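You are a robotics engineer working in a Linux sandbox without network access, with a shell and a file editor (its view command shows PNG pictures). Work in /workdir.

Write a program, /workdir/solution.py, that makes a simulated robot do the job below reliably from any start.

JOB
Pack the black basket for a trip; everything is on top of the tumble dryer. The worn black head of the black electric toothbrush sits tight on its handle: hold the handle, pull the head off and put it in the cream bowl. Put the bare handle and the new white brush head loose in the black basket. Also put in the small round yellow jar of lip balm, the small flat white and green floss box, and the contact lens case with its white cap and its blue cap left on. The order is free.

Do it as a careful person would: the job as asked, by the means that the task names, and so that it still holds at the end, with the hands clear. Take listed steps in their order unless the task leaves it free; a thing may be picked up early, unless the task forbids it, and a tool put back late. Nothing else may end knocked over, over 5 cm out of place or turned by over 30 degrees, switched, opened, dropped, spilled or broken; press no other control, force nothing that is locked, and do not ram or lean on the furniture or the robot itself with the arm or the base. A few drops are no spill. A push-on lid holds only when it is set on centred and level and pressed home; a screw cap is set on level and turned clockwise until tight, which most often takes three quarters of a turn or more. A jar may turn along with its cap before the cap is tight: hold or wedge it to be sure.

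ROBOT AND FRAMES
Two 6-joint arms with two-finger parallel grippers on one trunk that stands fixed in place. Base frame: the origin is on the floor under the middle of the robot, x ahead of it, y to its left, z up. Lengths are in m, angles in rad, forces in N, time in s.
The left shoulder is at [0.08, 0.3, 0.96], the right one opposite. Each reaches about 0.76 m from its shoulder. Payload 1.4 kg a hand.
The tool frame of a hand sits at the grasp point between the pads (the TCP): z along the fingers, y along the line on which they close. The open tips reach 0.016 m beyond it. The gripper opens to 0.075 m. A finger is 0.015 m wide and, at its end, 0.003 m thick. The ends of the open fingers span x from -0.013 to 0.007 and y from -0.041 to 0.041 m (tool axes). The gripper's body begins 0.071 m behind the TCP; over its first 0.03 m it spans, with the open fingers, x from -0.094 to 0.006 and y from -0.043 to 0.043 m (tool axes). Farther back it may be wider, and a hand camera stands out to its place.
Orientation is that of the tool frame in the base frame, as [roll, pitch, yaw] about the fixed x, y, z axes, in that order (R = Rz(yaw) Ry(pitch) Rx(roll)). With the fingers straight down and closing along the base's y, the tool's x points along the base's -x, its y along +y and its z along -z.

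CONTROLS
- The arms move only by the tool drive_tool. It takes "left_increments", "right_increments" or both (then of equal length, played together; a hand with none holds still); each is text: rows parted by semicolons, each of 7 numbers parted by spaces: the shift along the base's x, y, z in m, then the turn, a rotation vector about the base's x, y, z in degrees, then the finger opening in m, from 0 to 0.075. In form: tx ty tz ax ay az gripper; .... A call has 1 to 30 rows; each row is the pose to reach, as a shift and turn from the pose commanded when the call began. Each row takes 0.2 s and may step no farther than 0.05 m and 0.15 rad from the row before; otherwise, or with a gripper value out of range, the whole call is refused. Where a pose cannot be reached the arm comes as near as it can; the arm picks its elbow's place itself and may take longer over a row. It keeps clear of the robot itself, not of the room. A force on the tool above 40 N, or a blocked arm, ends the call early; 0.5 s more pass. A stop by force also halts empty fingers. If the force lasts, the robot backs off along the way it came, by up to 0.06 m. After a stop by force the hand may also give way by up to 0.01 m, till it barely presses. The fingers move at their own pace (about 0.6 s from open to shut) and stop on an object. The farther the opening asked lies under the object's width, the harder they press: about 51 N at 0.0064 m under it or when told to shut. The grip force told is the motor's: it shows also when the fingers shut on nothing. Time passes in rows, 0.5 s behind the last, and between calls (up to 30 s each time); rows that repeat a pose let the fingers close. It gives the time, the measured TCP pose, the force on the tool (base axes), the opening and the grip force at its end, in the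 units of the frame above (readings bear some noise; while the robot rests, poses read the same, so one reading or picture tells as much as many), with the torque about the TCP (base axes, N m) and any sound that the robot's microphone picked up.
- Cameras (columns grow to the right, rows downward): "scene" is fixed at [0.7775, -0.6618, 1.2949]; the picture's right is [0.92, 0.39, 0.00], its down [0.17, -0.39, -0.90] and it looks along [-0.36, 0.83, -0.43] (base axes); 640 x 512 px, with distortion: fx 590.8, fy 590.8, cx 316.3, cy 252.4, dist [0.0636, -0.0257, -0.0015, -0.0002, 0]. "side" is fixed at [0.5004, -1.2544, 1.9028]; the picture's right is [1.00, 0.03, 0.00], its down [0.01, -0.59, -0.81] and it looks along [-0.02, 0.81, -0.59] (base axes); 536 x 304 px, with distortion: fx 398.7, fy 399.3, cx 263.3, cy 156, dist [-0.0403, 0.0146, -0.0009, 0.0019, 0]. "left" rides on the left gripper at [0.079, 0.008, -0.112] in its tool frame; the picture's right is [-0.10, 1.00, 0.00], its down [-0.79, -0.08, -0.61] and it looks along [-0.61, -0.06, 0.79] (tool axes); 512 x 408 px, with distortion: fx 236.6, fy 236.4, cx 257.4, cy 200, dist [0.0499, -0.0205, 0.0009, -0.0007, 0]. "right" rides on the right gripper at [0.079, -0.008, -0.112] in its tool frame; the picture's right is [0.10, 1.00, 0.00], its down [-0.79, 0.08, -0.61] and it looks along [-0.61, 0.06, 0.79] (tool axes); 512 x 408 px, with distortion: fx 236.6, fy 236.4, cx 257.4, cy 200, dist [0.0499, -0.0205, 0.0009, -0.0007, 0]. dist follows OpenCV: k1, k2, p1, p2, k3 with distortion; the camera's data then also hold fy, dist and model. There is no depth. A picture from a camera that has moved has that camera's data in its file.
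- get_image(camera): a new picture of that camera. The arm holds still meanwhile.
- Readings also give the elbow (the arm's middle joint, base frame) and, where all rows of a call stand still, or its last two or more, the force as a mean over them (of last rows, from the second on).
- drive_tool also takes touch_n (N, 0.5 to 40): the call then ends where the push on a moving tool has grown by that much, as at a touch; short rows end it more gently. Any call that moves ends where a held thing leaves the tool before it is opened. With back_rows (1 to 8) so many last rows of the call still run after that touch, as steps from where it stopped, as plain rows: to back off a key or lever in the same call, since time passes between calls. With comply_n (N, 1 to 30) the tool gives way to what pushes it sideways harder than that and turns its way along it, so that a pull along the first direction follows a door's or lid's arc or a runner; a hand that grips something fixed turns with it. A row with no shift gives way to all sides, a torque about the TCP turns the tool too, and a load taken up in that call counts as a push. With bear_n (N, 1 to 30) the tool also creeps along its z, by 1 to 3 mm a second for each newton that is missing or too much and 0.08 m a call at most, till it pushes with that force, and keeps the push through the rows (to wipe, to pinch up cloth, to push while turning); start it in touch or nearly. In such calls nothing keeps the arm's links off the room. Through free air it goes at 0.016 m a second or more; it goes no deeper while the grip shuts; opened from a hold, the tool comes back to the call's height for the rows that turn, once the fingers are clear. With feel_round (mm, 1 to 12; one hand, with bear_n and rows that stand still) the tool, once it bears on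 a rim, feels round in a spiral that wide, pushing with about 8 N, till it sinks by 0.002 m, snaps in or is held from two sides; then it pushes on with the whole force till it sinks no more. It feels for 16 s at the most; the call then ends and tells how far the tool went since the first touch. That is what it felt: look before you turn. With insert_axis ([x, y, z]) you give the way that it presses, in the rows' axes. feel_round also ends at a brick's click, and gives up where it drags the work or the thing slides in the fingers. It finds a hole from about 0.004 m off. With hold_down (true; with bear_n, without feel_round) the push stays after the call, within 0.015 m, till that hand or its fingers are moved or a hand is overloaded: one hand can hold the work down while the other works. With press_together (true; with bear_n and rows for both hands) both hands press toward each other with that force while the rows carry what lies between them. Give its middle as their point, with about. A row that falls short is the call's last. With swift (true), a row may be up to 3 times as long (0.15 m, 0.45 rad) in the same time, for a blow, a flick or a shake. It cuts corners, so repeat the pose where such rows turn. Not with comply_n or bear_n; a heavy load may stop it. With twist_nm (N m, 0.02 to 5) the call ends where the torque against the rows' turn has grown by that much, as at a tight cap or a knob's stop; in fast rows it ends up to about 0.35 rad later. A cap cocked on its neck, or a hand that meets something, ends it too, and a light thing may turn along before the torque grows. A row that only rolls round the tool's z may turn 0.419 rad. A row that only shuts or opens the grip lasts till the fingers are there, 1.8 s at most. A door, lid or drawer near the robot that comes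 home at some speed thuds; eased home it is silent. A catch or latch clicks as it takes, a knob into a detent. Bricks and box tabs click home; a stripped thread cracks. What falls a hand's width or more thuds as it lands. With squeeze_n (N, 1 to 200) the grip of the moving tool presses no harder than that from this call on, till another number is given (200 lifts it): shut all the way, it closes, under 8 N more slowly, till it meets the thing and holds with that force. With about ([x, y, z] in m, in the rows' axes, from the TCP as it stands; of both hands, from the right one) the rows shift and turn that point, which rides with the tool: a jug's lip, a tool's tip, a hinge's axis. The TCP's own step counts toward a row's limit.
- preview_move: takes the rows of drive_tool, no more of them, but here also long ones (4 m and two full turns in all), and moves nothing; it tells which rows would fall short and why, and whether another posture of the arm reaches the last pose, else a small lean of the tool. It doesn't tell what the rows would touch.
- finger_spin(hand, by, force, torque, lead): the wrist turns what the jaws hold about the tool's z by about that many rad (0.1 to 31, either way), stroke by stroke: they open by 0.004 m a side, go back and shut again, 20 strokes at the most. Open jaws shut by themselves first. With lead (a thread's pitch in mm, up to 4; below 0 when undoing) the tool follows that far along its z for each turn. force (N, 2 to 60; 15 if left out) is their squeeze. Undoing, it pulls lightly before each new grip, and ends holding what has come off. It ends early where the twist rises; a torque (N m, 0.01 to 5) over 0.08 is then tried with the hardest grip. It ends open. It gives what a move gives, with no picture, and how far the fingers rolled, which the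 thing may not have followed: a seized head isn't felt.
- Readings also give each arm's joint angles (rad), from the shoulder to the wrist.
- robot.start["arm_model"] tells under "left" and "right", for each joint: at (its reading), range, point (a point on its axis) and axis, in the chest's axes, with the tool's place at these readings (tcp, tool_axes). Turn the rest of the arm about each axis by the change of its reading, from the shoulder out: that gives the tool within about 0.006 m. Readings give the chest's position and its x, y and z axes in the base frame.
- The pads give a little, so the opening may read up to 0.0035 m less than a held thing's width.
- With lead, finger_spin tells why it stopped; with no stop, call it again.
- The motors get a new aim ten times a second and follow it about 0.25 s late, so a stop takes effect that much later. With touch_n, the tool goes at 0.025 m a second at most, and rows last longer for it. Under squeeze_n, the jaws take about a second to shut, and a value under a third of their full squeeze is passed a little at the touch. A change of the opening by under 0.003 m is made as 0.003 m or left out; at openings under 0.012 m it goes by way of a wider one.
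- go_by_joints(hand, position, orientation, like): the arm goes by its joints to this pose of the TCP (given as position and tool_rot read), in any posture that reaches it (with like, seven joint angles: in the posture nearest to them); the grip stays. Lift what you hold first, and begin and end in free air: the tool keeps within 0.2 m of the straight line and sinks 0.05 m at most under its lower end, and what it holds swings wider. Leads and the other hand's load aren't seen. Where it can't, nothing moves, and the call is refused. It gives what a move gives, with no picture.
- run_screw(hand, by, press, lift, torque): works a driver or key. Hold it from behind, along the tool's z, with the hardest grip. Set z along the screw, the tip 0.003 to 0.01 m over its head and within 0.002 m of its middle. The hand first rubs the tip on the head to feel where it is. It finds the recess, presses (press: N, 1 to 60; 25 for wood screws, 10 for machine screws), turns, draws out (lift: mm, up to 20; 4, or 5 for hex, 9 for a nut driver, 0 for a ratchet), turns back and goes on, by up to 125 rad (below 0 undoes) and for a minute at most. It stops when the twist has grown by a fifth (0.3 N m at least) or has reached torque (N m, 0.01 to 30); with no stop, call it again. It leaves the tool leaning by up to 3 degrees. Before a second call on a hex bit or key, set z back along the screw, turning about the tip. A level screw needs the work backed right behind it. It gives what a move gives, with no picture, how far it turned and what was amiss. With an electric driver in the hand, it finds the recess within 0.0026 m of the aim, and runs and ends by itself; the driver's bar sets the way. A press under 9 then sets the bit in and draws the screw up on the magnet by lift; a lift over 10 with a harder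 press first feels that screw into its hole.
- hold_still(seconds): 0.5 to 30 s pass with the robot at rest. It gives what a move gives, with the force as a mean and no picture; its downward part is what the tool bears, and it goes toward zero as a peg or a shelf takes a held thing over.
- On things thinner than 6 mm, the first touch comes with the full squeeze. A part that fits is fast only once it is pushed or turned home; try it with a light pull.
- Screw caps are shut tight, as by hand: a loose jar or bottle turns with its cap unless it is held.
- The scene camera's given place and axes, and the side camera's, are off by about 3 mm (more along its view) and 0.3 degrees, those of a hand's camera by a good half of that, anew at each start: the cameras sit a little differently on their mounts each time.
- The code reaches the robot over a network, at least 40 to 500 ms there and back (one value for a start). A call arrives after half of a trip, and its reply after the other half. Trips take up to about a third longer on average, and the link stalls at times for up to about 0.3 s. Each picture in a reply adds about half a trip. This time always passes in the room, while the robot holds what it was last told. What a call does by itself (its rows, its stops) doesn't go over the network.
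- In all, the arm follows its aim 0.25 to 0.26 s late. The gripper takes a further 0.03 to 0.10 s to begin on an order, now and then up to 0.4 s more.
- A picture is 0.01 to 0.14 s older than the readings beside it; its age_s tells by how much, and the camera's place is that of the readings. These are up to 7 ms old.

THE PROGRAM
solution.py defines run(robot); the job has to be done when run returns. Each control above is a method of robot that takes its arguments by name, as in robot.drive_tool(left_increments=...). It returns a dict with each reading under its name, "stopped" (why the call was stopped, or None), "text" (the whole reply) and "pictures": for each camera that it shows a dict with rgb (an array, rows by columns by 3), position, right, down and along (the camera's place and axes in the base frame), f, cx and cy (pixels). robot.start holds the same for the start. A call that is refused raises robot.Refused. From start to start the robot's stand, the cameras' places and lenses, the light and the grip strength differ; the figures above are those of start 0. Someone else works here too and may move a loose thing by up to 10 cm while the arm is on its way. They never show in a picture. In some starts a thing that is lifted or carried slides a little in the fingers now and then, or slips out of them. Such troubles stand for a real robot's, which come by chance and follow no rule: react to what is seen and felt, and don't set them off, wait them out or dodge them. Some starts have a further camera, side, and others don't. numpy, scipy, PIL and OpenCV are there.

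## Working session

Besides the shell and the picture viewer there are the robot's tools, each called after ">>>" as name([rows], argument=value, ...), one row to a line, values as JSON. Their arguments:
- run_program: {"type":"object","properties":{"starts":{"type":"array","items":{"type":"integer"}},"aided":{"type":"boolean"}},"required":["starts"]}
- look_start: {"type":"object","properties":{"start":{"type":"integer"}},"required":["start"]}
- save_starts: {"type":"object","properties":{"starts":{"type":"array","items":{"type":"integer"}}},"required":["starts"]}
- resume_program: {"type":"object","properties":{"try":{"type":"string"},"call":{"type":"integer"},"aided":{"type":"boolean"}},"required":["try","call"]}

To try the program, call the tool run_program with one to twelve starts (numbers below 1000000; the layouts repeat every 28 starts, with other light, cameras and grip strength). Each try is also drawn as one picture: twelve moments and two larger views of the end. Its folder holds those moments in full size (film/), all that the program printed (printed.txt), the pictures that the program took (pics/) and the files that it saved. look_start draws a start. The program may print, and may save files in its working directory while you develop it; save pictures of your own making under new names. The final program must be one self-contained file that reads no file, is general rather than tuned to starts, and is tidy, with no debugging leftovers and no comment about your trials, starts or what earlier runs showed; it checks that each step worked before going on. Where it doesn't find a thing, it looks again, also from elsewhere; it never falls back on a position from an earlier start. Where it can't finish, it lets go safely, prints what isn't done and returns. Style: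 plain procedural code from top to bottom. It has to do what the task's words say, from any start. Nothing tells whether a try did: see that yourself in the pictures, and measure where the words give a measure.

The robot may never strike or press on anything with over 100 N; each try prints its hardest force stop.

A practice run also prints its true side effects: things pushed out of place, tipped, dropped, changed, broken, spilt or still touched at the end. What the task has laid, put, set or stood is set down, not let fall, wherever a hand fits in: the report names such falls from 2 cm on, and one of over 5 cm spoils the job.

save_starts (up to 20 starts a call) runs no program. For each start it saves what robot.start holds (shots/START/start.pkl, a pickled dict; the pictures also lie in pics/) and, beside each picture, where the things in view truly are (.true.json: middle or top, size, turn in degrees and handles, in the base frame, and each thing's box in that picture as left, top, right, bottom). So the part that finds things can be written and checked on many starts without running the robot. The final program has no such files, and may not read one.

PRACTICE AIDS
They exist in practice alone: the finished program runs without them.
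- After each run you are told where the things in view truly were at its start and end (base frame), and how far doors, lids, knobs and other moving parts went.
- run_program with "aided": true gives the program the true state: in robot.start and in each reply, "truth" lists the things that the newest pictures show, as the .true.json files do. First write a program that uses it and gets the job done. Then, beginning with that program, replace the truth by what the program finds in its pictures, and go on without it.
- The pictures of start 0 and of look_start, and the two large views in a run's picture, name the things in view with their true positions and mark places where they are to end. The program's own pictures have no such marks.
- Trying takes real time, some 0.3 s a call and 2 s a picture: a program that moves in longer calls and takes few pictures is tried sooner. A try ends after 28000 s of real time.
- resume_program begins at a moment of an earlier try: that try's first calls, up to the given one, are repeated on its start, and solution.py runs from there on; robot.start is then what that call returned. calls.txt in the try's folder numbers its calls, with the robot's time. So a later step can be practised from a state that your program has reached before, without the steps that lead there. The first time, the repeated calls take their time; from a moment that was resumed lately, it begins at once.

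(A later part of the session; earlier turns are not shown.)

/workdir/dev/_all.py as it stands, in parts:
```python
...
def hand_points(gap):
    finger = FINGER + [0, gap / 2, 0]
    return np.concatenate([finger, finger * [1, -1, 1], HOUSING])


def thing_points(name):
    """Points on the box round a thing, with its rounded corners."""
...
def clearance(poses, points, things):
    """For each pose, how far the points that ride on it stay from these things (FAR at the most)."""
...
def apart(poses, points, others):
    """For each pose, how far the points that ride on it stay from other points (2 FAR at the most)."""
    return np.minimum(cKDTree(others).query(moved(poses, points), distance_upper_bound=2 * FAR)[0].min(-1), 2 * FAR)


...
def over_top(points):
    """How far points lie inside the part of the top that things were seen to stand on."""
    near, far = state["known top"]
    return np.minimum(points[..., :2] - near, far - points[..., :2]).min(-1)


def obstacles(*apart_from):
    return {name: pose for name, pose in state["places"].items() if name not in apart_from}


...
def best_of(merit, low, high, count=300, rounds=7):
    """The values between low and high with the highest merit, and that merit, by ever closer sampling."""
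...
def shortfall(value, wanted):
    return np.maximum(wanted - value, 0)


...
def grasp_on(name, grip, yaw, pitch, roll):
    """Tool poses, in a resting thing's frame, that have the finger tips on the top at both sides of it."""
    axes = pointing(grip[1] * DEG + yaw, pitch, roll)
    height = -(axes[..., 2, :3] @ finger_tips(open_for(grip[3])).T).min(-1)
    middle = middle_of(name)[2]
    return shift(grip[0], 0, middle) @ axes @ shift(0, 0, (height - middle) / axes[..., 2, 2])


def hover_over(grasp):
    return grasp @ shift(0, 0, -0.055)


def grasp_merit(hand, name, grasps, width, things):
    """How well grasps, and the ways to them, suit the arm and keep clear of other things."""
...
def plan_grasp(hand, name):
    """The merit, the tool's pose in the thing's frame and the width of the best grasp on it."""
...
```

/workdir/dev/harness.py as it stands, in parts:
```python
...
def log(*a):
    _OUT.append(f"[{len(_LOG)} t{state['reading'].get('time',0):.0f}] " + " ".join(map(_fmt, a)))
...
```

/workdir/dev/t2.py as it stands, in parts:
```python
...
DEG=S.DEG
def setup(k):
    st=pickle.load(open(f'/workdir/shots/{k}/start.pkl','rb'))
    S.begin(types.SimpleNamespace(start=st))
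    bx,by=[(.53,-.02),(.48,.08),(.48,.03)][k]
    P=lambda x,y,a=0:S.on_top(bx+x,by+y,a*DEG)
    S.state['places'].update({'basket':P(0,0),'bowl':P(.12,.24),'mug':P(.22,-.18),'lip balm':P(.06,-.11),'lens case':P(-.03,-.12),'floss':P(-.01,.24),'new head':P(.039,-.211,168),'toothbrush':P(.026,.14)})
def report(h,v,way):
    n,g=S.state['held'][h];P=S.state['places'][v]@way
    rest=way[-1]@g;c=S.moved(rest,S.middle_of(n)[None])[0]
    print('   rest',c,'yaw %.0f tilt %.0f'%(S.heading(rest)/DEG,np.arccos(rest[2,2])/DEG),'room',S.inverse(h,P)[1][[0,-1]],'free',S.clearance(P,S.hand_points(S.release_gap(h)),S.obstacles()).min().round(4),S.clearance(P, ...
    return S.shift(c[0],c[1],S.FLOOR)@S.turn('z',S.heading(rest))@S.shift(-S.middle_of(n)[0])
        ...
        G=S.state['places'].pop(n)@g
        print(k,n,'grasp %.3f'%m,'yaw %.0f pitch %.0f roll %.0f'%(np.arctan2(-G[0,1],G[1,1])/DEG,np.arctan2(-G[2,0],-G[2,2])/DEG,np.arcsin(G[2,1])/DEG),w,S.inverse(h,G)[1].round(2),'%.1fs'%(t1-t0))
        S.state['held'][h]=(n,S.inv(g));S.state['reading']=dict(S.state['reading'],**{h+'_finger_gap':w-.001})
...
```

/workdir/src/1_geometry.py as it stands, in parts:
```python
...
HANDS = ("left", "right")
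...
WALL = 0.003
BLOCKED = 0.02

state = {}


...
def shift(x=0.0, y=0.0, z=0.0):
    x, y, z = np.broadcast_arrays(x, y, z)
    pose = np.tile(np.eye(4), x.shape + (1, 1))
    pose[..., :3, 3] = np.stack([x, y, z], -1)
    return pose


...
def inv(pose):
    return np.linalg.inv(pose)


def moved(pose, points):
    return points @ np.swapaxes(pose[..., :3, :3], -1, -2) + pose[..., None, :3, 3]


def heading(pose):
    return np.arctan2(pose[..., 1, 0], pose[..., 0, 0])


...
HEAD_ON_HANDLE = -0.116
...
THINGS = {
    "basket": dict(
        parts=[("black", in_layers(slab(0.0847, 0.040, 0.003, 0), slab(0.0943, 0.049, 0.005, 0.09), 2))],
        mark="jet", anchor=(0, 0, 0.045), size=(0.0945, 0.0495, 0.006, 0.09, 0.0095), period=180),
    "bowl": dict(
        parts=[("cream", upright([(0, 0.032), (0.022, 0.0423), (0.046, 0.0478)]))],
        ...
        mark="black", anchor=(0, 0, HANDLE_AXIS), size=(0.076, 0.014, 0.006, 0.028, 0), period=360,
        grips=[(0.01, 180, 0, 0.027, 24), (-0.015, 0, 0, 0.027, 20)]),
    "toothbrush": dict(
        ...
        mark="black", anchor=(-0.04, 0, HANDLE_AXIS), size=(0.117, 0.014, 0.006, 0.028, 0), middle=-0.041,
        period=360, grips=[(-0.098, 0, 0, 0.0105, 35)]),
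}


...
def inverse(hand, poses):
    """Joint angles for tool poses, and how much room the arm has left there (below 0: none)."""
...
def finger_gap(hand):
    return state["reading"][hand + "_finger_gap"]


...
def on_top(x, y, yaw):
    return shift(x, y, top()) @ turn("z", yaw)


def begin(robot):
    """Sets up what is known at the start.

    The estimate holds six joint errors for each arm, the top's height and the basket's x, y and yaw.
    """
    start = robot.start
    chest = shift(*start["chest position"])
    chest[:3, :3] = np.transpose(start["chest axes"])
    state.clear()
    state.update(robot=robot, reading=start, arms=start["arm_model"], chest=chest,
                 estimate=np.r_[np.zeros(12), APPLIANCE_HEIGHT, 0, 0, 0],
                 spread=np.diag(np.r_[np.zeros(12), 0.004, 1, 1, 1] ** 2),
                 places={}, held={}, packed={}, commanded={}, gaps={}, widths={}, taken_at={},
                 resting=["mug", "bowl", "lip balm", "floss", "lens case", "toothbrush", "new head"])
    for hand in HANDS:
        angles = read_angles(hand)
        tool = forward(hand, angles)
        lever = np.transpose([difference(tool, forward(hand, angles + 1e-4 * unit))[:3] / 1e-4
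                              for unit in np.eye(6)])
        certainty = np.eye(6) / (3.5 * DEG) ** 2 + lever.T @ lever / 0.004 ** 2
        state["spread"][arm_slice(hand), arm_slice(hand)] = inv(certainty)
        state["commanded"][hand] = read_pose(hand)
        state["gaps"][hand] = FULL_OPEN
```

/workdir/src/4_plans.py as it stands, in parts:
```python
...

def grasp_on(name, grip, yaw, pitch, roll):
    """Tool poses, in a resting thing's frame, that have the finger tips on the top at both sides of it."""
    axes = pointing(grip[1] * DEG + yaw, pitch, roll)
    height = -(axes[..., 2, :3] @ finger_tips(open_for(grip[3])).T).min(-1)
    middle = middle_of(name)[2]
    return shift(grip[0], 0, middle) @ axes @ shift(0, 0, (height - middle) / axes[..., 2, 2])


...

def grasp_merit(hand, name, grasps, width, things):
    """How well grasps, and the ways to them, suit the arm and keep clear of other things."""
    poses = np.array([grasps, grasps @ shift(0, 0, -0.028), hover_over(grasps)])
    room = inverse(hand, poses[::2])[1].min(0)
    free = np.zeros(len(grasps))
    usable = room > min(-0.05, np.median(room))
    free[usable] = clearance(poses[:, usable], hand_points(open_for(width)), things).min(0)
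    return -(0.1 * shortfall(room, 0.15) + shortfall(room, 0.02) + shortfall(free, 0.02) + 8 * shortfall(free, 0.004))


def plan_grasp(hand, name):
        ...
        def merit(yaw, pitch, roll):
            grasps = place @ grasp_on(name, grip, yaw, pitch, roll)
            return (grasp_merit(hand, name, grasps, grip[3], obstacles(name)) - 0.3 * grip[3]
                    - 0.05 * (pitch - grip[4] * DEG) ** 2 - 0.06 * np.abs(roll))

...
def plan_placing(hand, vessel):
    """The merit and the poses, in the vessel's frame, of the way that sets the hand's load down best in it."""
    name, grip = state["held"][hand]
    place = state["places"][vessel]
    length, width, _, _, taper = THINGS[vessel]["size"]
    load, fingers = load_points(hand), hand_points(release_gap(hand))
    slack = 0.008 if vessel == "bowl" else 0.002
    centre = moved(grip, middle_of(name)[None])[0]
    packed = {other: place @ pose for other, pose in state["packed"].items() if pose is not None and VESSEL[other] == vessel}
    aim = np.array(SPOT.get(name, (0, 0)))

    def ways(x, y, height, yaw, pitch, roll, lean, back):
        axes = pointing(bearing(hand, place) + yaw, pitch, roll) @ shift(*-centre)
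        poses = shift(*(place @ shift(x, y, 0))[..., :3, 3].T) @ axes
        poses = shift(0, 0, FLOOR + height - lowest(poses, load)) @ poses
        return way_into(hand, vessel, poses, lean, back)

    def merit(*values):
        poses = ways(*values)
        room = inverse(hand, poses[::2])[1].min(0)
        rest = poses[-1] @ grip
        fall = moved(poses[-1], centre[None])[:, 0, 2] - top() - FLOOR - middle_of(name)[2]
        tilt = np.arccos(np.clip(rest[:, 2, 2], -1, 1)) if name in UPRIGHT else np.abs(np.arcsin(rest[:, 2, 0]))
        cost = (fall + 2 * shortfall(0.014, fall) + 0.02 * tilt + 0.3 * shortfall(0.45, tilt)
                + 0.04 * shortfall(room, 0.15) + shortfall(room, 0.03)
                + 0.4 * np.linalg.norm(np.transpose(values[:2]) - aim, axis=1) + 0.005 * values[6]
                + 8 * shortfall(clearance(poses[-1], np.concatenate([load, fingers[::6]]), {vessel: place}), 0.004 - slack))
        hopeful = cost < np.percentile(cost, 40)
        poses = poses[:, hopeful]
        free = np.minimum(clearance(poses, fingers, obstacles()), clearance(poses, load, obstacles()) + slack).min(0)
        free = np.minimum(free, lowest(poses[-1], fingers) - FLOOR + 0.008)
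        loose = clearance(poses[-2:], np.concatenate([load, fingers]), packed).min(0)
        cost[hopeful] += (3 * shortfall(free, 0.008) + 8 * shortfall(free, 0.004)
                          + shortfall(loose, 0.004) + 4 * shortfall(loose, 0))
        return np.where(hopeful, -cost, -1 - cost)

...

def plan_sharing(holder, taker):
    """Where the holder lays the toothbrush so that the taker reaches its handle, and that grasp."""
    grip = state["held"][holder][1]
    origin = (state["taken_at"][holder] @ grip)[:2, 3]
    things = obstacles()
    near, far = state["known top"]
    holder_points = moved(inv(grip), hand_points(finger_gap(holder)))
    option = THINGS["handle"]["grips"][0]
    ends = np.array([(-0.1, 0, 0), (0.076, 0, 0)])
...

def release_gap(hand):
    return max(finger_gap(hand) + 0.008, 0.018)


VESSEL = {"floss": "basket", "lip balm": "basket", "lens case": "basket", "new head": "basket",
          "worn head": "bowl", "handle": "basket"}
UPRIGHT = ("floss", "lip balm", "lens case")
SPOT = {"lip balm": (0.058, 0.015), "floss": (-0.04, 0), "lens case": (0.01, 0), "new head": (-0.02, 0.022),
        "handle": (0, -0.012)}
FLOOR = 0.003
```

```bash
cd /workdir/dev && cat > t6.py <<'E'
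from t2 import *
for k in range(3):
    setup(k);P=S.state['places']
    pts=np.concatenate([S.moved(p,S.thing_points(n))[:,:2] for n,p in P.items()]);S.state['known top']=pts.min(0),pts.max(0)
    for n in ('floss','lip balm','lens case','new head'):P.pop(n)
    m,g,w=S.plan_grasp('left','toothbrush');G=P.pop('toothbrush')@g
    S.state['taken_at']['left']=G;S.state['held']['left']=('toothbrush',S.inv(g));S.state['reading']=dict(S.state['reading'],left_finger_gap=.01,right_finger_gap=.026)
    grip=S.inv(g);things=S.obstacles();option=S.THINGS['handle']['grips'][0];hp=S.moved(g,S.hand_points(.01))
    ends=np.array([(-0.1, 0, 0), (0.076, 0, 0)])
    def terms(x,y,yaw,pitch,roll):
        places=S.on_top(x,y,yaw);grasps=S.grasp_on('handle',option,0.0,pitch,roll)
        holds=np.array([places,places@S.shift(-S.PULL/2),places@S.shift(-S.PULL),S.shift(0,0,.05)@places])@S.inv(grip)
        G=places@grasps
        return dict(inside=S.over_top(S.moved(places,ends)).min(1),roomL=S.inverse('left',holds)[1].min(0),brush=S.clearance(places,S.thing_points('toothbrush'),things),gm=S.grasp_merit('right','handle',G,option[3],things),roomR=S.inverse('right',np.array([G,S.hover_over(G)]))[1].min(0),freeR=S.clearance(G,S.hand_points(.053),things),freeL=S.clearance(holds[:3],S.hand_points(.01),things).min(0),apart=S.apart(grasps,S.hand_points(.053),hp))
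    def merit(*v):
        t=terms(*v);gaps=np.minimum(t['freeL'],t['apart']-.003)
        return -(S.shortfall(t['inside'],.02)+.2*S.shortfall(t['roomL'],.15)+S.shortfall(t['brush'],.02)-t['gm']+S.shortfall(gaps,.02)+8*S.shortfall(gaps,.008)+.05*(v[3]-24*DEG)**2+.06*np.abs(v[4]))
    by=P['basket'][1,3];near,far=S.state['known top']
    for lo,hi in ((by+.05,far[1]),(near[1],by+.05)):
        v,m=S.best_of(merit,np.r_[near[0],lo,-np.pi,15*DEG,-12*DEG],np.r_[far[0],hi,0,40*DEG,12*DEG],300,10)
        print(k,'%.3f'%m,v[:2],v[2:]/DEG,{a:round(float(b[0]),3) for a,b in terms(*v[:,None]).items()})
E
python t6.py
```

```text
0 -0.030 [0.451 0.127] [-74.444  30.79  -10.972] {'inside': 0.026, 'roomL': 0.157, 'brush': 0.018, 'gm': -0.016, 'roomR': 0.17, 'freeR': 0.004, 'freeL': 0.03, 'apart': 0.039}
0 -0.038 [ 0.435 -0.167] [-65.168  20.551  -0.01 ] {'inside': -0.006, 'roomL': 0.632, 'brush': 0.027, 'gm': -0.0, 'roomR': 0.149, 'freeR': 0.03, 'freeL': 0.008, 'apart': 0.021}
1 -0.139 [0.442 0.13 ] [-72.71   37.456  -7.404] {'inside': 0.064, 'roomL': 0.161, 'brush': -0.007, 'gm': -0.102, 'roomR': 0.189, 'freeR': -0.006, 'freeL': 0.03, 'apart': 0.051}
1 -0.030 [ 0.413 -0.088] [-49.47   18.446  -1.648] {'inside': -0.001, 'roomL': 0.287, 'brush': 0.03, 'gm': -0.001, 'roomR': 0.143, 'freeR': 0.03, 'freeL': 0.014, 'apart': 0.017}
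2 -0.060 [0.41 0.17] [-65.01   28.292 -12.   ] {'inside': 0.02, 'roomL': 0.069, 'brush': 0.014, 'gm': -0.025, 'roomR': 0.06, 'freeR': 0.006, 'freeL': 0.03, 'apart': 0.033}
2 -0.033 [ 0.402 -0.119] [-56.36   23.178  -0.348] {'inside': -0.001, 'roomL': 0.352, 'brush': 0.026, 'gm': -0.0, 'roomR': 0.152, 'freeR': 0.03, 'freeL': 0.008, 'apart': 0.023}
```

```bash
cd /workdir/dev && python - <<'E'
import pickle,numpy as np
st=pickle.load(open('/workdir/shots/1/start.pkl','rb'));print(np.round(st['arm_model']['right']['range'],2))
E
cat > t6.py <<'E'
from t2 import *
for k in range(3):
    setup(k);P=S.state['places']
    pts=np.concatenate([S.moved(p,S.thing_points(n))[:,:2] for n,p in P.items()]);S.state['known top']=pts.min(0),pts.max(0)
    for n in ('floss','lip balm','lens case','new head'):P.pop(n)
    m,g,w=S.plan_grasp('left','toothbrush');G=P.pop('toothbrush')@g
    S.state['taken_at']['left']=G;S.state['held']['left']=('toothbrush',S.inv(g));S.state['reading']=dict(S.state['reading'],left_finger_gap=.01,right_finger_gap=.026)
    grip=S.inv(g);things=S.obstacles();option=S.THINGS['handle']['grips'][0];hp=S.moved(g,S.hand_points(.01))
    ends=np.array([(-0.1, 0, 0), (0.076, 0, 0)]);line=np.array([(x,0,.015) for x in np.arange(-.15,.08,.01)])
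    def terms(x,y,yaw,pitch,roll,along):
        places=S.on_top(x,y,yaw);grasps=S.shift(along)@S.grasp_on('handle',option,0.0,pitch,roll)
        holds=np.array([places,places@S.shift(-S.PULL/2),places@S.shift(-S.PULL),S.shift(0,0,.05)@places])@S.inv(grip)
        G=places@grasps
        rel=S.moved(S.inv(P['basket'])@places,line);out=np.maximum(np.abs(rel[...,0])-.095,np.abs(rel[...,1])-.05).min(1)-.014
        return dict(inside=S.over_top(S.moved(places,ends)).min(1),roomL=S.inverse('left',holds)[1].min(0),brush=np.minimum(out,S.clearance(places,S.thing_points('toothbrush'),things)),gm=S.grasp_merit('right','handle',G,option[3],things),roomR=S.inverse('right',np.array([G,S.hover_over(G)]))[1].min(0),freeR=S.clearance(G,S.hand_points(.053),things),freeL=S.clearance(holds[:3],S.hand_points(.01),things).min(0),apart=S.apart(grasps,S.hand_points(.053),hp))
    def merit(*v):
        t=terms(*v);gaps=np.minimum(t['freeL'],t['apart']-.003)
        return -(S.shortfall(t['inside'],-.005)+.2*S.shortfall(t['roomL'],.15)+S.shortfall(t['brush'],.02)-t['gm']+S.shortfall(gaps,.02)+8*S.shortfall(gaps,.008)+.02*(v[3]-24*DEG)**2+.06*np.abs(v[4])+.1*np.abs(v[5]))
    by=P['basket'][1,3];near,far=S.state['known top']
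    for lo,hi in ((by+.05,far[1]),(near[1],by+.05)):
        v,m=S.best_of(merit,np.r_[near[0]-.02,lo,-np.pi,15*DEG,-12*DEG,-.02],np.r_[far[0],hi,0,50*DEG,12*DEG,.04],300,10)
        print(k,'%.3f'%m,v[:2],v[2:5]/DEG,'%.3f'%v[5],{a:round(float(b[0]),3) for a,b in terms(*v[:,None]).items()})
E
python t6.py
```

```text
[[-2.58  3.02]
 [-1.54  2.06]
 [ 0.    0.  ]
 [ 0.03  3.05]
 [-1.54  1.54]
 [ 0.03  3.11]
 [-2.06  2.06]]
0 -0.037 [0.381 0.03 ] [-89.86   34.166  -8.782] -0.009 {'inside': -0.017, 'roomL': 0.148, 'brush': 0.03, 'gm': -0.014, 'roomR': 0.939, 'freeR': 0.006, 'freeL': 0.03, 'apart': 0.036}
0 -0.017 [ 0.425 -0.163] [-69.439  32.556  -0.056] -0.014 {'inside': -0.008, 'roomL': 0.667, 'brush': 0.02, 'gm': -0.0, 'roomR': 0.154, 'freeR': 0.03, 'freeL': 0.008, 'apart': 0.025}
1 -0.112 [0.337 0.13 ] [-90.049  26.431 -12.   ] -0.003 {'inside': -0.011, 'roomL': -0.239, 'brush': 0.03, 'gm': -0.016, 'roomR': 0.814, 'freeR': 0.004, 'freeL': 0.03, 'apart': 0.027}
1 -0.005 [ 0.405 -0.092] [-51.032  20.445  -1.786] 0.003 {'inside': -0.006, 'roomL': 0.283, 'brush': 0.03, 'gm': -0.0, 'roomR': 0.146, 'freeR': 0.03, 'freeL': 0.019, 'apart': 0.022}
2 -0.081 [0.337 0.08 ] [-89.823  24.415 -11.358] -0.000 {'inside': -0.012, 'roomL': -0.082, 'brush': 0.03, 'gm': -0.016, 'roomR': 0.817, 'freeR': 0.004, 'freeL': 0.03, 'apart': 0.026}
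2 -0.007 [ 0.403 -0.12 ] [-53.031  18.184   0.153] 0.001 {'inside': -0.005, 'roomL': 0.34, 'brush': 0.022, 'gm': -0.0, 'roomR': 0.154, 'freeR': 0.03, 'freeL': 0.014, 'apart': 0.017}
```

```bash
cd /workdir/dev && cat > t6.py <<'E'
from t2 import *
for k in range(3):
  for lp in (20,28,37):
    setup(k);P=S.state['places']
    pts=np.concatenate([S.moved(p,S.thing_points(n))[:,:2] for n,p in P.items()]);S.state['known top']=pts.min(0),pts.max(0)
    for n in ('floss','lip balm','lens case','new head'):P.pop(n)
    g=S.grasp_on('toothbrush',S.THINGS['toothbrush']['grips'][0],0.,lp*DEG,0.);G=P.pop('toothbrush')@g
    S.state['taken_at']['left']=G;S.state['held']['left']=('toothbrush',S.inv(g));S.state['reading']=dict(S.state['reading'],left_finger_gap=.01,right_finger_gap=.026)
    grip=S.inv(g);things=S.obstacles();option=S.THINGS['handle']['grips'][0];hp=S.moved(g,S.hand_points(.01))
    ends=np.array([(-0.1, 0, 0), (0.076, 0, 0)]);line=np.array([(x,0,.015) for x in np.arange(-.15,.08,.01)])
    def terms(x,y,yaw,pitch,roll,along):
        places=S.on_top(x,y,yaw);grasps=S.shift(along)@S.grasp_on('handle',option,0.0,pitch,roll)
        holds=np.array([places,S.shift(0,0,.05)@places,S.shift(0,0,.11)@places])@S.inv(grip)
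        G=places@grasps
        rel=S.moved(S.inv(P['basket'])@places,line);out=np.maximum(np.abs(rel[...,0])-.095,np.abs(rel[...,1])-.05).min(1)-.014
        return dict(inside=S.over_top(S.moved(places,ends)).min(1),roomL=S.inverse('left',holds)[1].min(0),brush=np.minimum(out,S.clearance(places,S.thing_points('toothbrush'),things)),gm=S.grasp_merit('right','handle',G,option[3],things),roomR=S.inverse('right',np.array([G,S.hover_over(G),S.shift(0,0,.11)@G]))[1].min(0),freeR=S.clearance(G,S.hand_points(.053),things),freeL=S.clearance(holds[:2],S.hand_points(.01),things).min(0),apart=S.apart(grasps,S.hand_points(.053),hp))
    def merit(*v):
        t=terms(*v);gaps=np.minimum(t['freeL'],t['apart']-.003)
        return -(.5*S.shortfall(t['inside'],.03)+.2*S.shortfall(t['roomL'],.15)+S.shortfall(t['brush'],.02)-t['gm']+S.shortfall(gaps,.02)+8*S.shortfall(gaps,.008)+.05*(v[3]-24*DEG)**2+.06*np.abs(v[4])+.1*np.abs(v[5]))
    by=P['basket'][1,3];near,far=S.state['known top']
    for lo,hi in ((by+.03,far[1]),):
        v,m=S.best_of(merit,np.r_[near[0]-.02,lo,-2.3,15*DEG,-12*DEG,-.02],np.r_[near[0]+.12,hi,-.7,50*DEG,12*DEG,.04],300,10)
        print(k,lp,'%.3f'%m,v[:2],v[2:5]/DEG,'%.3f'%v[5],{a:round(float(b[0]),3) for a,b in terms(*v[:,None]).items()})
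E
python t6.py
```

```text
0 20 -0.021 [0.394 0.142] [-91.976  28.642  -0.199] 0.023 {'inside': -0.007, 'roomL': 0.15, 'brush': 0.029, 'gm': -0.0, 'roomR': -0.046, 'freeR': 0.02, 'freeL': 0.03, 'apart': 0.023}
0 28 -0.020 [0.396 0.129] [-92.923  28.799  -0.129] 0.009 {'inside': -0.006, 'roomL': 0.149, 'brush': 0.028, 'gm': -0.0, 'roomR': -0.052, 'freeR': 0.02, 'freeL': 0.03, 'apart': 0.023}
0 37 -0.019 [0.396 0.112] [-93.423  23.907  -0.27 ] -0.001 {'inside': -0.007, 'roomL': 0.163, 'brush': 0.028, 'gm': -0.0, 'roomR': -0.164, 'freeR': 0.02, 'freeL': 0.03, 'apart': 0.023}
1 20 -0.037 [0.341 0.236] [-90.025  37.75   -1.645] 0.001 {'inside': -0.007, 'roomL': 0.085, 'brush': 0.03, 'gm': -0.001, 'roomR': -0.196, 'freeR': 0.019, 'freeL': 0.03, 'apart': 0.023}
1 28 -0.044 [0.328 0.115] [-96.147  27.561 -11.935] 0.017 {'inside': -0.028, 'roomL': 0.196, 'brush': 0.03, 'gm': -0.0, 'roomR': 0.627, 'freeR': 0.02, 'freeL': 0.03, 'apart': 0.031}
1 37 -0.044 [0.328 0.123] [-95.384  24.373 -12.   ] 0.001 {'inside': -0.027, 'roomL': 0.162, 'brush': 0.03, 'gm': -0.002, 'roomR': 0.385, 'freeR': 0.018, 'freeL': 0.03, 'apart': 0.027}
2 20 -0.023 [0.34  0.189] [-90.02   36.985  -0.193] 0.004 {'inside': -0.009, 'roomL': 0.146, 'brush': 0.03, 'gm': -0.0, 'roomR': 0.103, 'freeR': 0.02, 'freeL': 0.03, 'apart': 0.023}
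2 28 -0.023 [0.339 0.175] [-89.83   27.327  -0.059] 0.012 {'inside': -0.009, 'roomL': 0.14, 'brush': 0.03, 'gm': -0.0, 'roomR': -0.096, 'freeR': 0.02, 'freeL': 0.03, 'apart': 0.023}
2 37 -0.021 [0.341 0.155] [-89.763  23.733  -1.603] -0.001 {'inside': -0.008, 'roomL': 0.149, 'brush': 0.03, 'gm': -0.001, 'roomR': -0.143, 'freeR': 0.019, 'freeL': 0.03, 'apart': 0.023}
```

```bash
cd /workdir && python - <<'E'
p='src/1_geometry.py';s=open(p).read()
s=s.replace("""BLOCKED = 0.02

state = {}
""","""FLOOR = 0.003
BLOCKED = 0.02
PULL = 0.16

# Where each thing goes, and the x and y aimed at in that vessel.
GOALS = {"floss": ("basket", -0.04, 0), "lip balm": ("basket", 0.058, 0.015), "lens case": ("basket", 0.01, 0),
         "new head": ("basket", -0.02, 0.022), "worn head": ("bowl", 0, 0), "handle": ("basket", 0, -0.012)}
COLOURED = ("floss", "lip balm", "lens case")

state = {}
""")
s=s.replace("""period=360, grips=[(-0.098, 0, 0, 0.0105, 35)]),
}
""","""period=360, grips=[(-0.005, 0, 0, 0.027, 20), (-0.005, 180, 0, 0.027, 20)]),
}
HEAD_GRIP = (-0.098, 0, 0, 0.0105, 35)
HANDLE_GRIP = (0.01, 180, 0, 0.027, 24)
""")
s=s.replace("grips=[(0.01, 180, 0, 0.027, 24), (-0.015, 0, 0, 0.027, 20)]","grips=[(0.005, 180, 0, 0.027, 20), (-0.005, 0, 0, 0.027, 20)]")
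s=s.replace("widths={}, taken_at={},","widths={}, taken_at={}, lost={},")
open(p,'w').write(s)

p='src/4_plans.py';s=open(p).read()
s=s[:s.index("def plan_sharing")]
s=s.replace("""def grasp_on(""",'''def release_gap(hand):
    return max(finger_gap(hand) + 0.008, 0.018)


def grasp_on(''')
s=s.replace("""if pose is not None and VESSEL[other] == vessel}""","""if GOALS[other][0] == vessel}""")
s=s.replace("aim = np.array(SPOT.get(name, (0, 0)))","aim = np.array(GOALS[name][1:])").replace("name in UPRIGHT","name in COLOURED")
s+='''def plan_pull(low, high, carrier=None):
    """Plans the pull for a toothbrush with x, y and yaw between low and high, which a hand may have to bring there.

    Gives the merit, the place, each hand's grasp in its frame and each hand's signed share of the pull.
    """
    things = obstacles("toothbrush")
    grips = {"left": HEAD_GRIP, "right": HANDLE_GRIP}
    bodies = {"left": moved(shift(HEAD_ON_HANDLE), thing_points("worn head")), "right": thing_points("handle")}

    def plan(x, y, yaw, share, left_pitch, right_pitch, roll):
        grasps = {"left": grasp_on("toothbrush", HEAD_GRIP, 0.0, left_pitch, 0.0),
                  "right": grasp_on("toothbrush", HANDLE_GRIP, 0.0, right_pitch, roll)}
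        return on_top(x, y, yaw), grasps, {"left": -share, "right": 1 - share}

    def merit(*values):
        places, grasps, shares = plan(*values)
        free = clearance(places, thing_points("toothbrush"), things)
        cost = shortfall(free, 0.025) + 8 * shortfall(free, 0.01) + 0.06 * np.abs(values[6])
        strokes = {hand: np.array([places @ shift(part * PULL * shares[hand], 0, 0.015) for part in (0, 0.5, 1)])
                   for hand in HANDS}
        for hand, pitch in zip(HANDS, values[4:6]):
            inside = over_top(moved(strokes[hand], bodies[hand]).mean(-2))
            cost += (0.05 * (pitch - grips[hand][4] * DEG) ** 2 + 0.3 * shortfall(inside, 0.02).mean(0)
                     + 0.2 * shortfall(inverse(hand, strokes[hand] @ grasps[hand])[1].min(0), 0.15))
        hopeful = cost < np.percentile(cost, 25)
        for hand in HANDS:
            grasp, stroke = grasps[hand][hopeful], strokes[hand][:, hopeful]
            free = np.minimum(clearance(stroke @ grasp, hand_points(grips[hand][3]), things),
                              clearance(stroke, bodies[hand], things)).min(0)
            cost[hopeful] += (shortfall(free, 0.025) + 8 * shortfall(free, 0.01)
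                              - grasp_merit(hand, places[hopeful] @ grasp, grips[hand][3], things))
        spacing = apart(inv(grasps["left"][hopeful]) @ grasps["right"][hopeful], hand_points(0.04), hand_points(0.03))
        cost[hopeful] += shortfall(spacing, 0.03) + 8 * shortfall(spacing, 0.015)
        if carrier:
            grasp = places[hopeful] @ inv(state["held"][carrier][1])
            cost[hopeful] -= grasp_merit(carrier, grasp, HANDLE_GRIP[3], things)
        return np.where(hopeful, -cost, -1 - cost)

    values, value = best_of(merit, np.r_[low, 0, np.array([20, 10, -10]) * DEG],
                            np.r_[high, 1, np.array([40, 40, 10]) * DEG], *((600, 10) if carrier else (120, 6)))
    log("pull plan", value, values[:2], (values[[2, 4, 5, 6]] / DEG).round(), values[3])  #D
    return value, *plan(*values)


'''
s=s.replace("def grasp_merit(hand, name, grasps, width, things)","def grasp_merit(hand, grasps, width, things)").replace("grasp_merit(hand, name, grasps, grip[3]","grasp_merit(hand, grasps, grip[3]")
open(p,'w').write(s)
E
cd dev; cat > t3.py <<'E'
from t2 import *
for k in range(3):
    setup(k);P=S.state['places']
    pts=np.concatenate([S.moved(p,S.thing_points(n))[:,:2] for n,p in P.items()]);near,far=S.state['known top']=pts.min(0),pts.max(0)
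    for n in ('floss','lip balm','lens case','new head'):P.pop(n)
    here=np.r_[P['toothbrush'][:2,3],0.];t0=time.time();S.plan_pull(here,here);print('%.1fs'%(time.time()-t0))
    m,g,w=S.plan_grasp('left','toothbrush');G=P.pop('toothbrush')@g
    print(k,'grasp %.3f'%m,'yaw %.0f pitch %.0f roll %.0f'%(np.arctan2(-G[0,1],G[1,1])/DEG,np.arctan2(-G[2,0],-G[2,2])/DEG,np.arcsin(G[2,1])/DEG),S.state['known top'])
    S.state['held']['left']=('toothbrush',S.inv(g));S.state['reading']=dict(S.state['reading'],left_finger_gap=.027,right_finger_gap=.026)
    t0=time.time();m,pl,gr,sh=S.plan_pull(np.r_[near,-np.pi],np.r_[far,0],'left');print('%.1fs'%(time.time()-t0),[S.inverse(h,np.array([pl@S.shift(f*S.PULL*sh[h])@gr[h] for f in (0,1,1.5)]))[1] for h in S.HANDS],'carrier',S.inverse('left',pl@g)[1],'apart',S.apart(gr['right'][None],S.hand_points(.053),S.moved(gr['left'],S.hand_points(.036))))
    S.state['held']={};rng=np.random.default_rng(0)
    for i in range(3):
        here=np.r_[pl[:2,3],S.heading(pl)]+rng.normal(size=3)*[.006,.006,.05];S.plan_pull(here,here)
    P['handle']=pl@S.shift(S.PULL*sh['right']*.7)
    m,g,w=S.plan_grasp('right','handle');G=P.pop('handle')@g
    print(k,'grasp %.3f'%m,'yaw %.0f pitch %.0f roll %.0f'%(np.arctan2(-G[0,1],G[1,1])/DEG,np.arctan2(-G[2,0],-G[2,2])/DEG,np.arcsin(G[2,1])/DEG))
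    S.state['held']={'right':('handle',S.inv(g))}
    m,way=S.plan_placing('right','basket');report('right','basket',way)
E
python t3.py
```

```text
pull plan -1.437 [0.556 0.12 ] [ 0. 20. 12.  7.] 0.841
0.2s
0 grasp -0.008 yaw -0 pitch 20 roll 0 (array([ 0.398, -0.246]), array([0.786, 0.268]))
pull plan -0.023 [0.398 0.133] [-103.   32.   31.   -8.] 0.0
1.1s [array([0.234, 0.234, 0.234]), array([0.595, 0.951, 0.719])] carrier 0.5625507535655523 apart [0.028]
pull plan -0.022 [0.399 0.132] [-101.   33.   30.   -8.] 0.0
pull plan -0.021 [0.399 0.13 ] [-102.   33.   30.   -8.] 0.0
pull plan -0.024 [0.406 0.139] [-105.   28.   36.   -4.] 0.0
0 grasp -0.020 yaw 77 pitch 27 roll -10
plan handle right merit -0.036 [-0.004 -0.007  0.008] [-36.  28.  -4.  15.] 0.016
   rest [-0.004 -0.007  0.028] yaw 175 tilt 7 room [0.436 0.153] free 0.0032 0.0035
pull plan -1.483 [0.506 0.22 ] [ 0. 25. 10. -1.] 0.58
0.2s
1 grasp -0.008 yaw -0 pitch 19 roll 0 (array([ 0.348, -0.146]), array([0.736, 0.368]))
pull plan -0.026 [ 0.381 -0.108] [-63.  38.  27.  -4.] 0.838
1.1s [array([0.936, 0.451, 0.287]), array([0.359, 0.28 , 0.24 ])] carrier 0.24761451987519945 apart [0.031]
pull plan -0.023 [ 0.382 -0.108] [-61.  39.  26.   0.] 0.907
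pull plan -0.022 [ 0.381 -0.111] [-62.  38.  27.  -0.] 0.913
pull plan -0.042 [ 0.389 -0.102] [-65.  40.  25.   0.] 0.851
1 grasp -0.008 yaw 117 pitch 19 roll 0
plan handle right merit -0.055 [-0.006  0.002  0.002] [-43.  28.   3.  21.] 0.002
   rest [-0.006  0.002  0.031] yaw 179 tilt 10 room [0.429 0.04 ] free 0.0029 0.0022
pull plan -1.412 [0.506 0.17 ] [ 0. 30. 10.  7.] 0.877
0.2s
2 grasp -0.008 yaw -0 pitch 19 roll 0 (array([ 0.348, -0.196]), array([0.736, 0.318]))
pull plan -0.029 [ 0.348 -0.1  ] [-74.  40.  25.   1.] 0.671
1.0s [array([0.837, 0.513, 0.41 ]), array([0.621, 0.475, 0.388])] carrier 0.466829799526739 apart [0.033]
pull plan -0.024 [ 0.349 -0.101] [-72.  40.  26.  -0.] 0.531
pull plan -0.025 [ 0.349 -0.103] [-73.  40.  24.   0.] 0.541
pull plan -0.037 [ 0.356 -0.095] [-76.  40.  26.  -0.] 0.503
2 grasp -0.008 yaw 106 pitch 19 roll 0
plan handle right merit -0.045 [-0.003  0.003  0.003] [-36.  22.   2.  22.] 0.001
   rest [-0.003  0.003  0.024] yaw -178 tilt 4 room [0.544 0.158] free 0.0025 0.0045
```

```bash
cd /workdir && python - <<'E'
p='src/4_plans.py';s=open(p).read()
s=s.replace("""        cost = shortfall(free, 0.025) + 8 * shortfall(free, 0.01) + 0.06 * np.abs(values[6])
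""","""        cost = (shortfall(free, 0.025) + 8 * shortfall(free, 0.01) + 0.06 * np.abs(values[6])
                + 0.7 * shortfall(over_top(places[:, :3, 3]), 0.04))
""")
s=s.replace("0.3 * shortfall(inside, 0.02).mean(0)","0.3 * shortfall(inside, 0.01).mean(0)")
s=s.replace("np.array([20, 10, -10]) * DEG]","np.array([15, 10, -10]) * DEG]")
s=s.replace("((600, 10) if carrier","((1500, 10) if carrier")
open(p,'w').write(s)
E
cd dev; python t3.py | grep -v rest
```

```text
pull plan -1.441 [0.556 0.12 ] [ 0. 37. 10.  8.] 0.785
0.2s
0 grasp -0.008 yaw -0 pitch 20 roll 0 (array([ 0.398, -0.246]), array([0.786, 0.268]))
pull plan -0.045 [0.421 0.136] [-105.   24.   37.  -10.] 0.006
2.7s [array([0.247, 0.244, 0.243]), array([0.704, 0.891, 0.658])] carrier 0.49384788245046046 apart [0.028]
pull plan -0.067 [0.421 0.136] [-103.   32.   29.  -10.] 0.0
pull plan -0.058 [0.421 0.133] [-104.   29.   35.  -10.] 0.091
pull plan -0.049 [0.429 0.142] [-107.   28.   35.  -10.] 0.0
0 grasp -0.035 yaw 75 pitch 25 roll -15
plan handle right merit -0.036 [ 0.003 -0.005  0.008] [-35.  27.  -2.  13.] 0.033
pull plan -1.488 [0.506 0.22 ] [ 0. 21. 27. -3.] 1.0
0.2s
1 grasp -0.008 yaw -0 pitch 19 roll 0 (array([ 0.348, -0.146]), array([0.736, 0.368]))
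pull plan -0.019 [ 0.391 -0.104] [-59.  39.  27.  -0.] 0.77
2.7s [array([0.922, 0.453, 0.278]), array([0.278, 0.175, 0.126])] carrier 0.22043829228134693 apart [0.032]
pull plan -0.019 [ 0.392 -0.105] [-57.  39.  26.   0.] 0.782
pull plan -0.02 [ 0.392 -0.107] [-58.  39.  26.  -0.] 0.763
pull plan -0.039 [ 0.399 -0.098] [-61.  40.  25.  -0.] 0.73
1 grasp -0.008 yaw 121 pitch 19 roll 0
plan handle right merit -0.055 [-0.006  0.002  0.002] [-43.  28.   3.  21.] 0.002
pull plan -1.411 [0.506 0.17 ] [ 0. 39. 17.  4.] 0.95
0.2s
2 grasp -0.008 yaw -0 pitch 19 roll 0 (array([ 0.348, -0.196]), array([0.736, 0.318]))
pull plan -0.038 [ 0.382 -0.117] [-60.  40.  23.  -0.] 0.667
2.6s [array([0.922, 0.505, 0.338]), array([0.316, 0.165, 0.093])] carrier 0.17319286387402377 apart [0.029]
pull plan -0.034 [ 0.383 -0.118] [-58.  40.  24.   0.] 0.731
pull plan -0.033 [ 0.383 -0.121] [-59.  40.  24.  -0.] 0.706
pull plan -0.104 [ 0.39  -0.112] [-62.  36.  28.  -0.] 0.725
2 grasp -0.008 yaw -60 pitch 19 roll 0
plan handle right merit -0.042 [-0.005  0.006  0.012] [-36.  19.   5.  16.] 0.017
```

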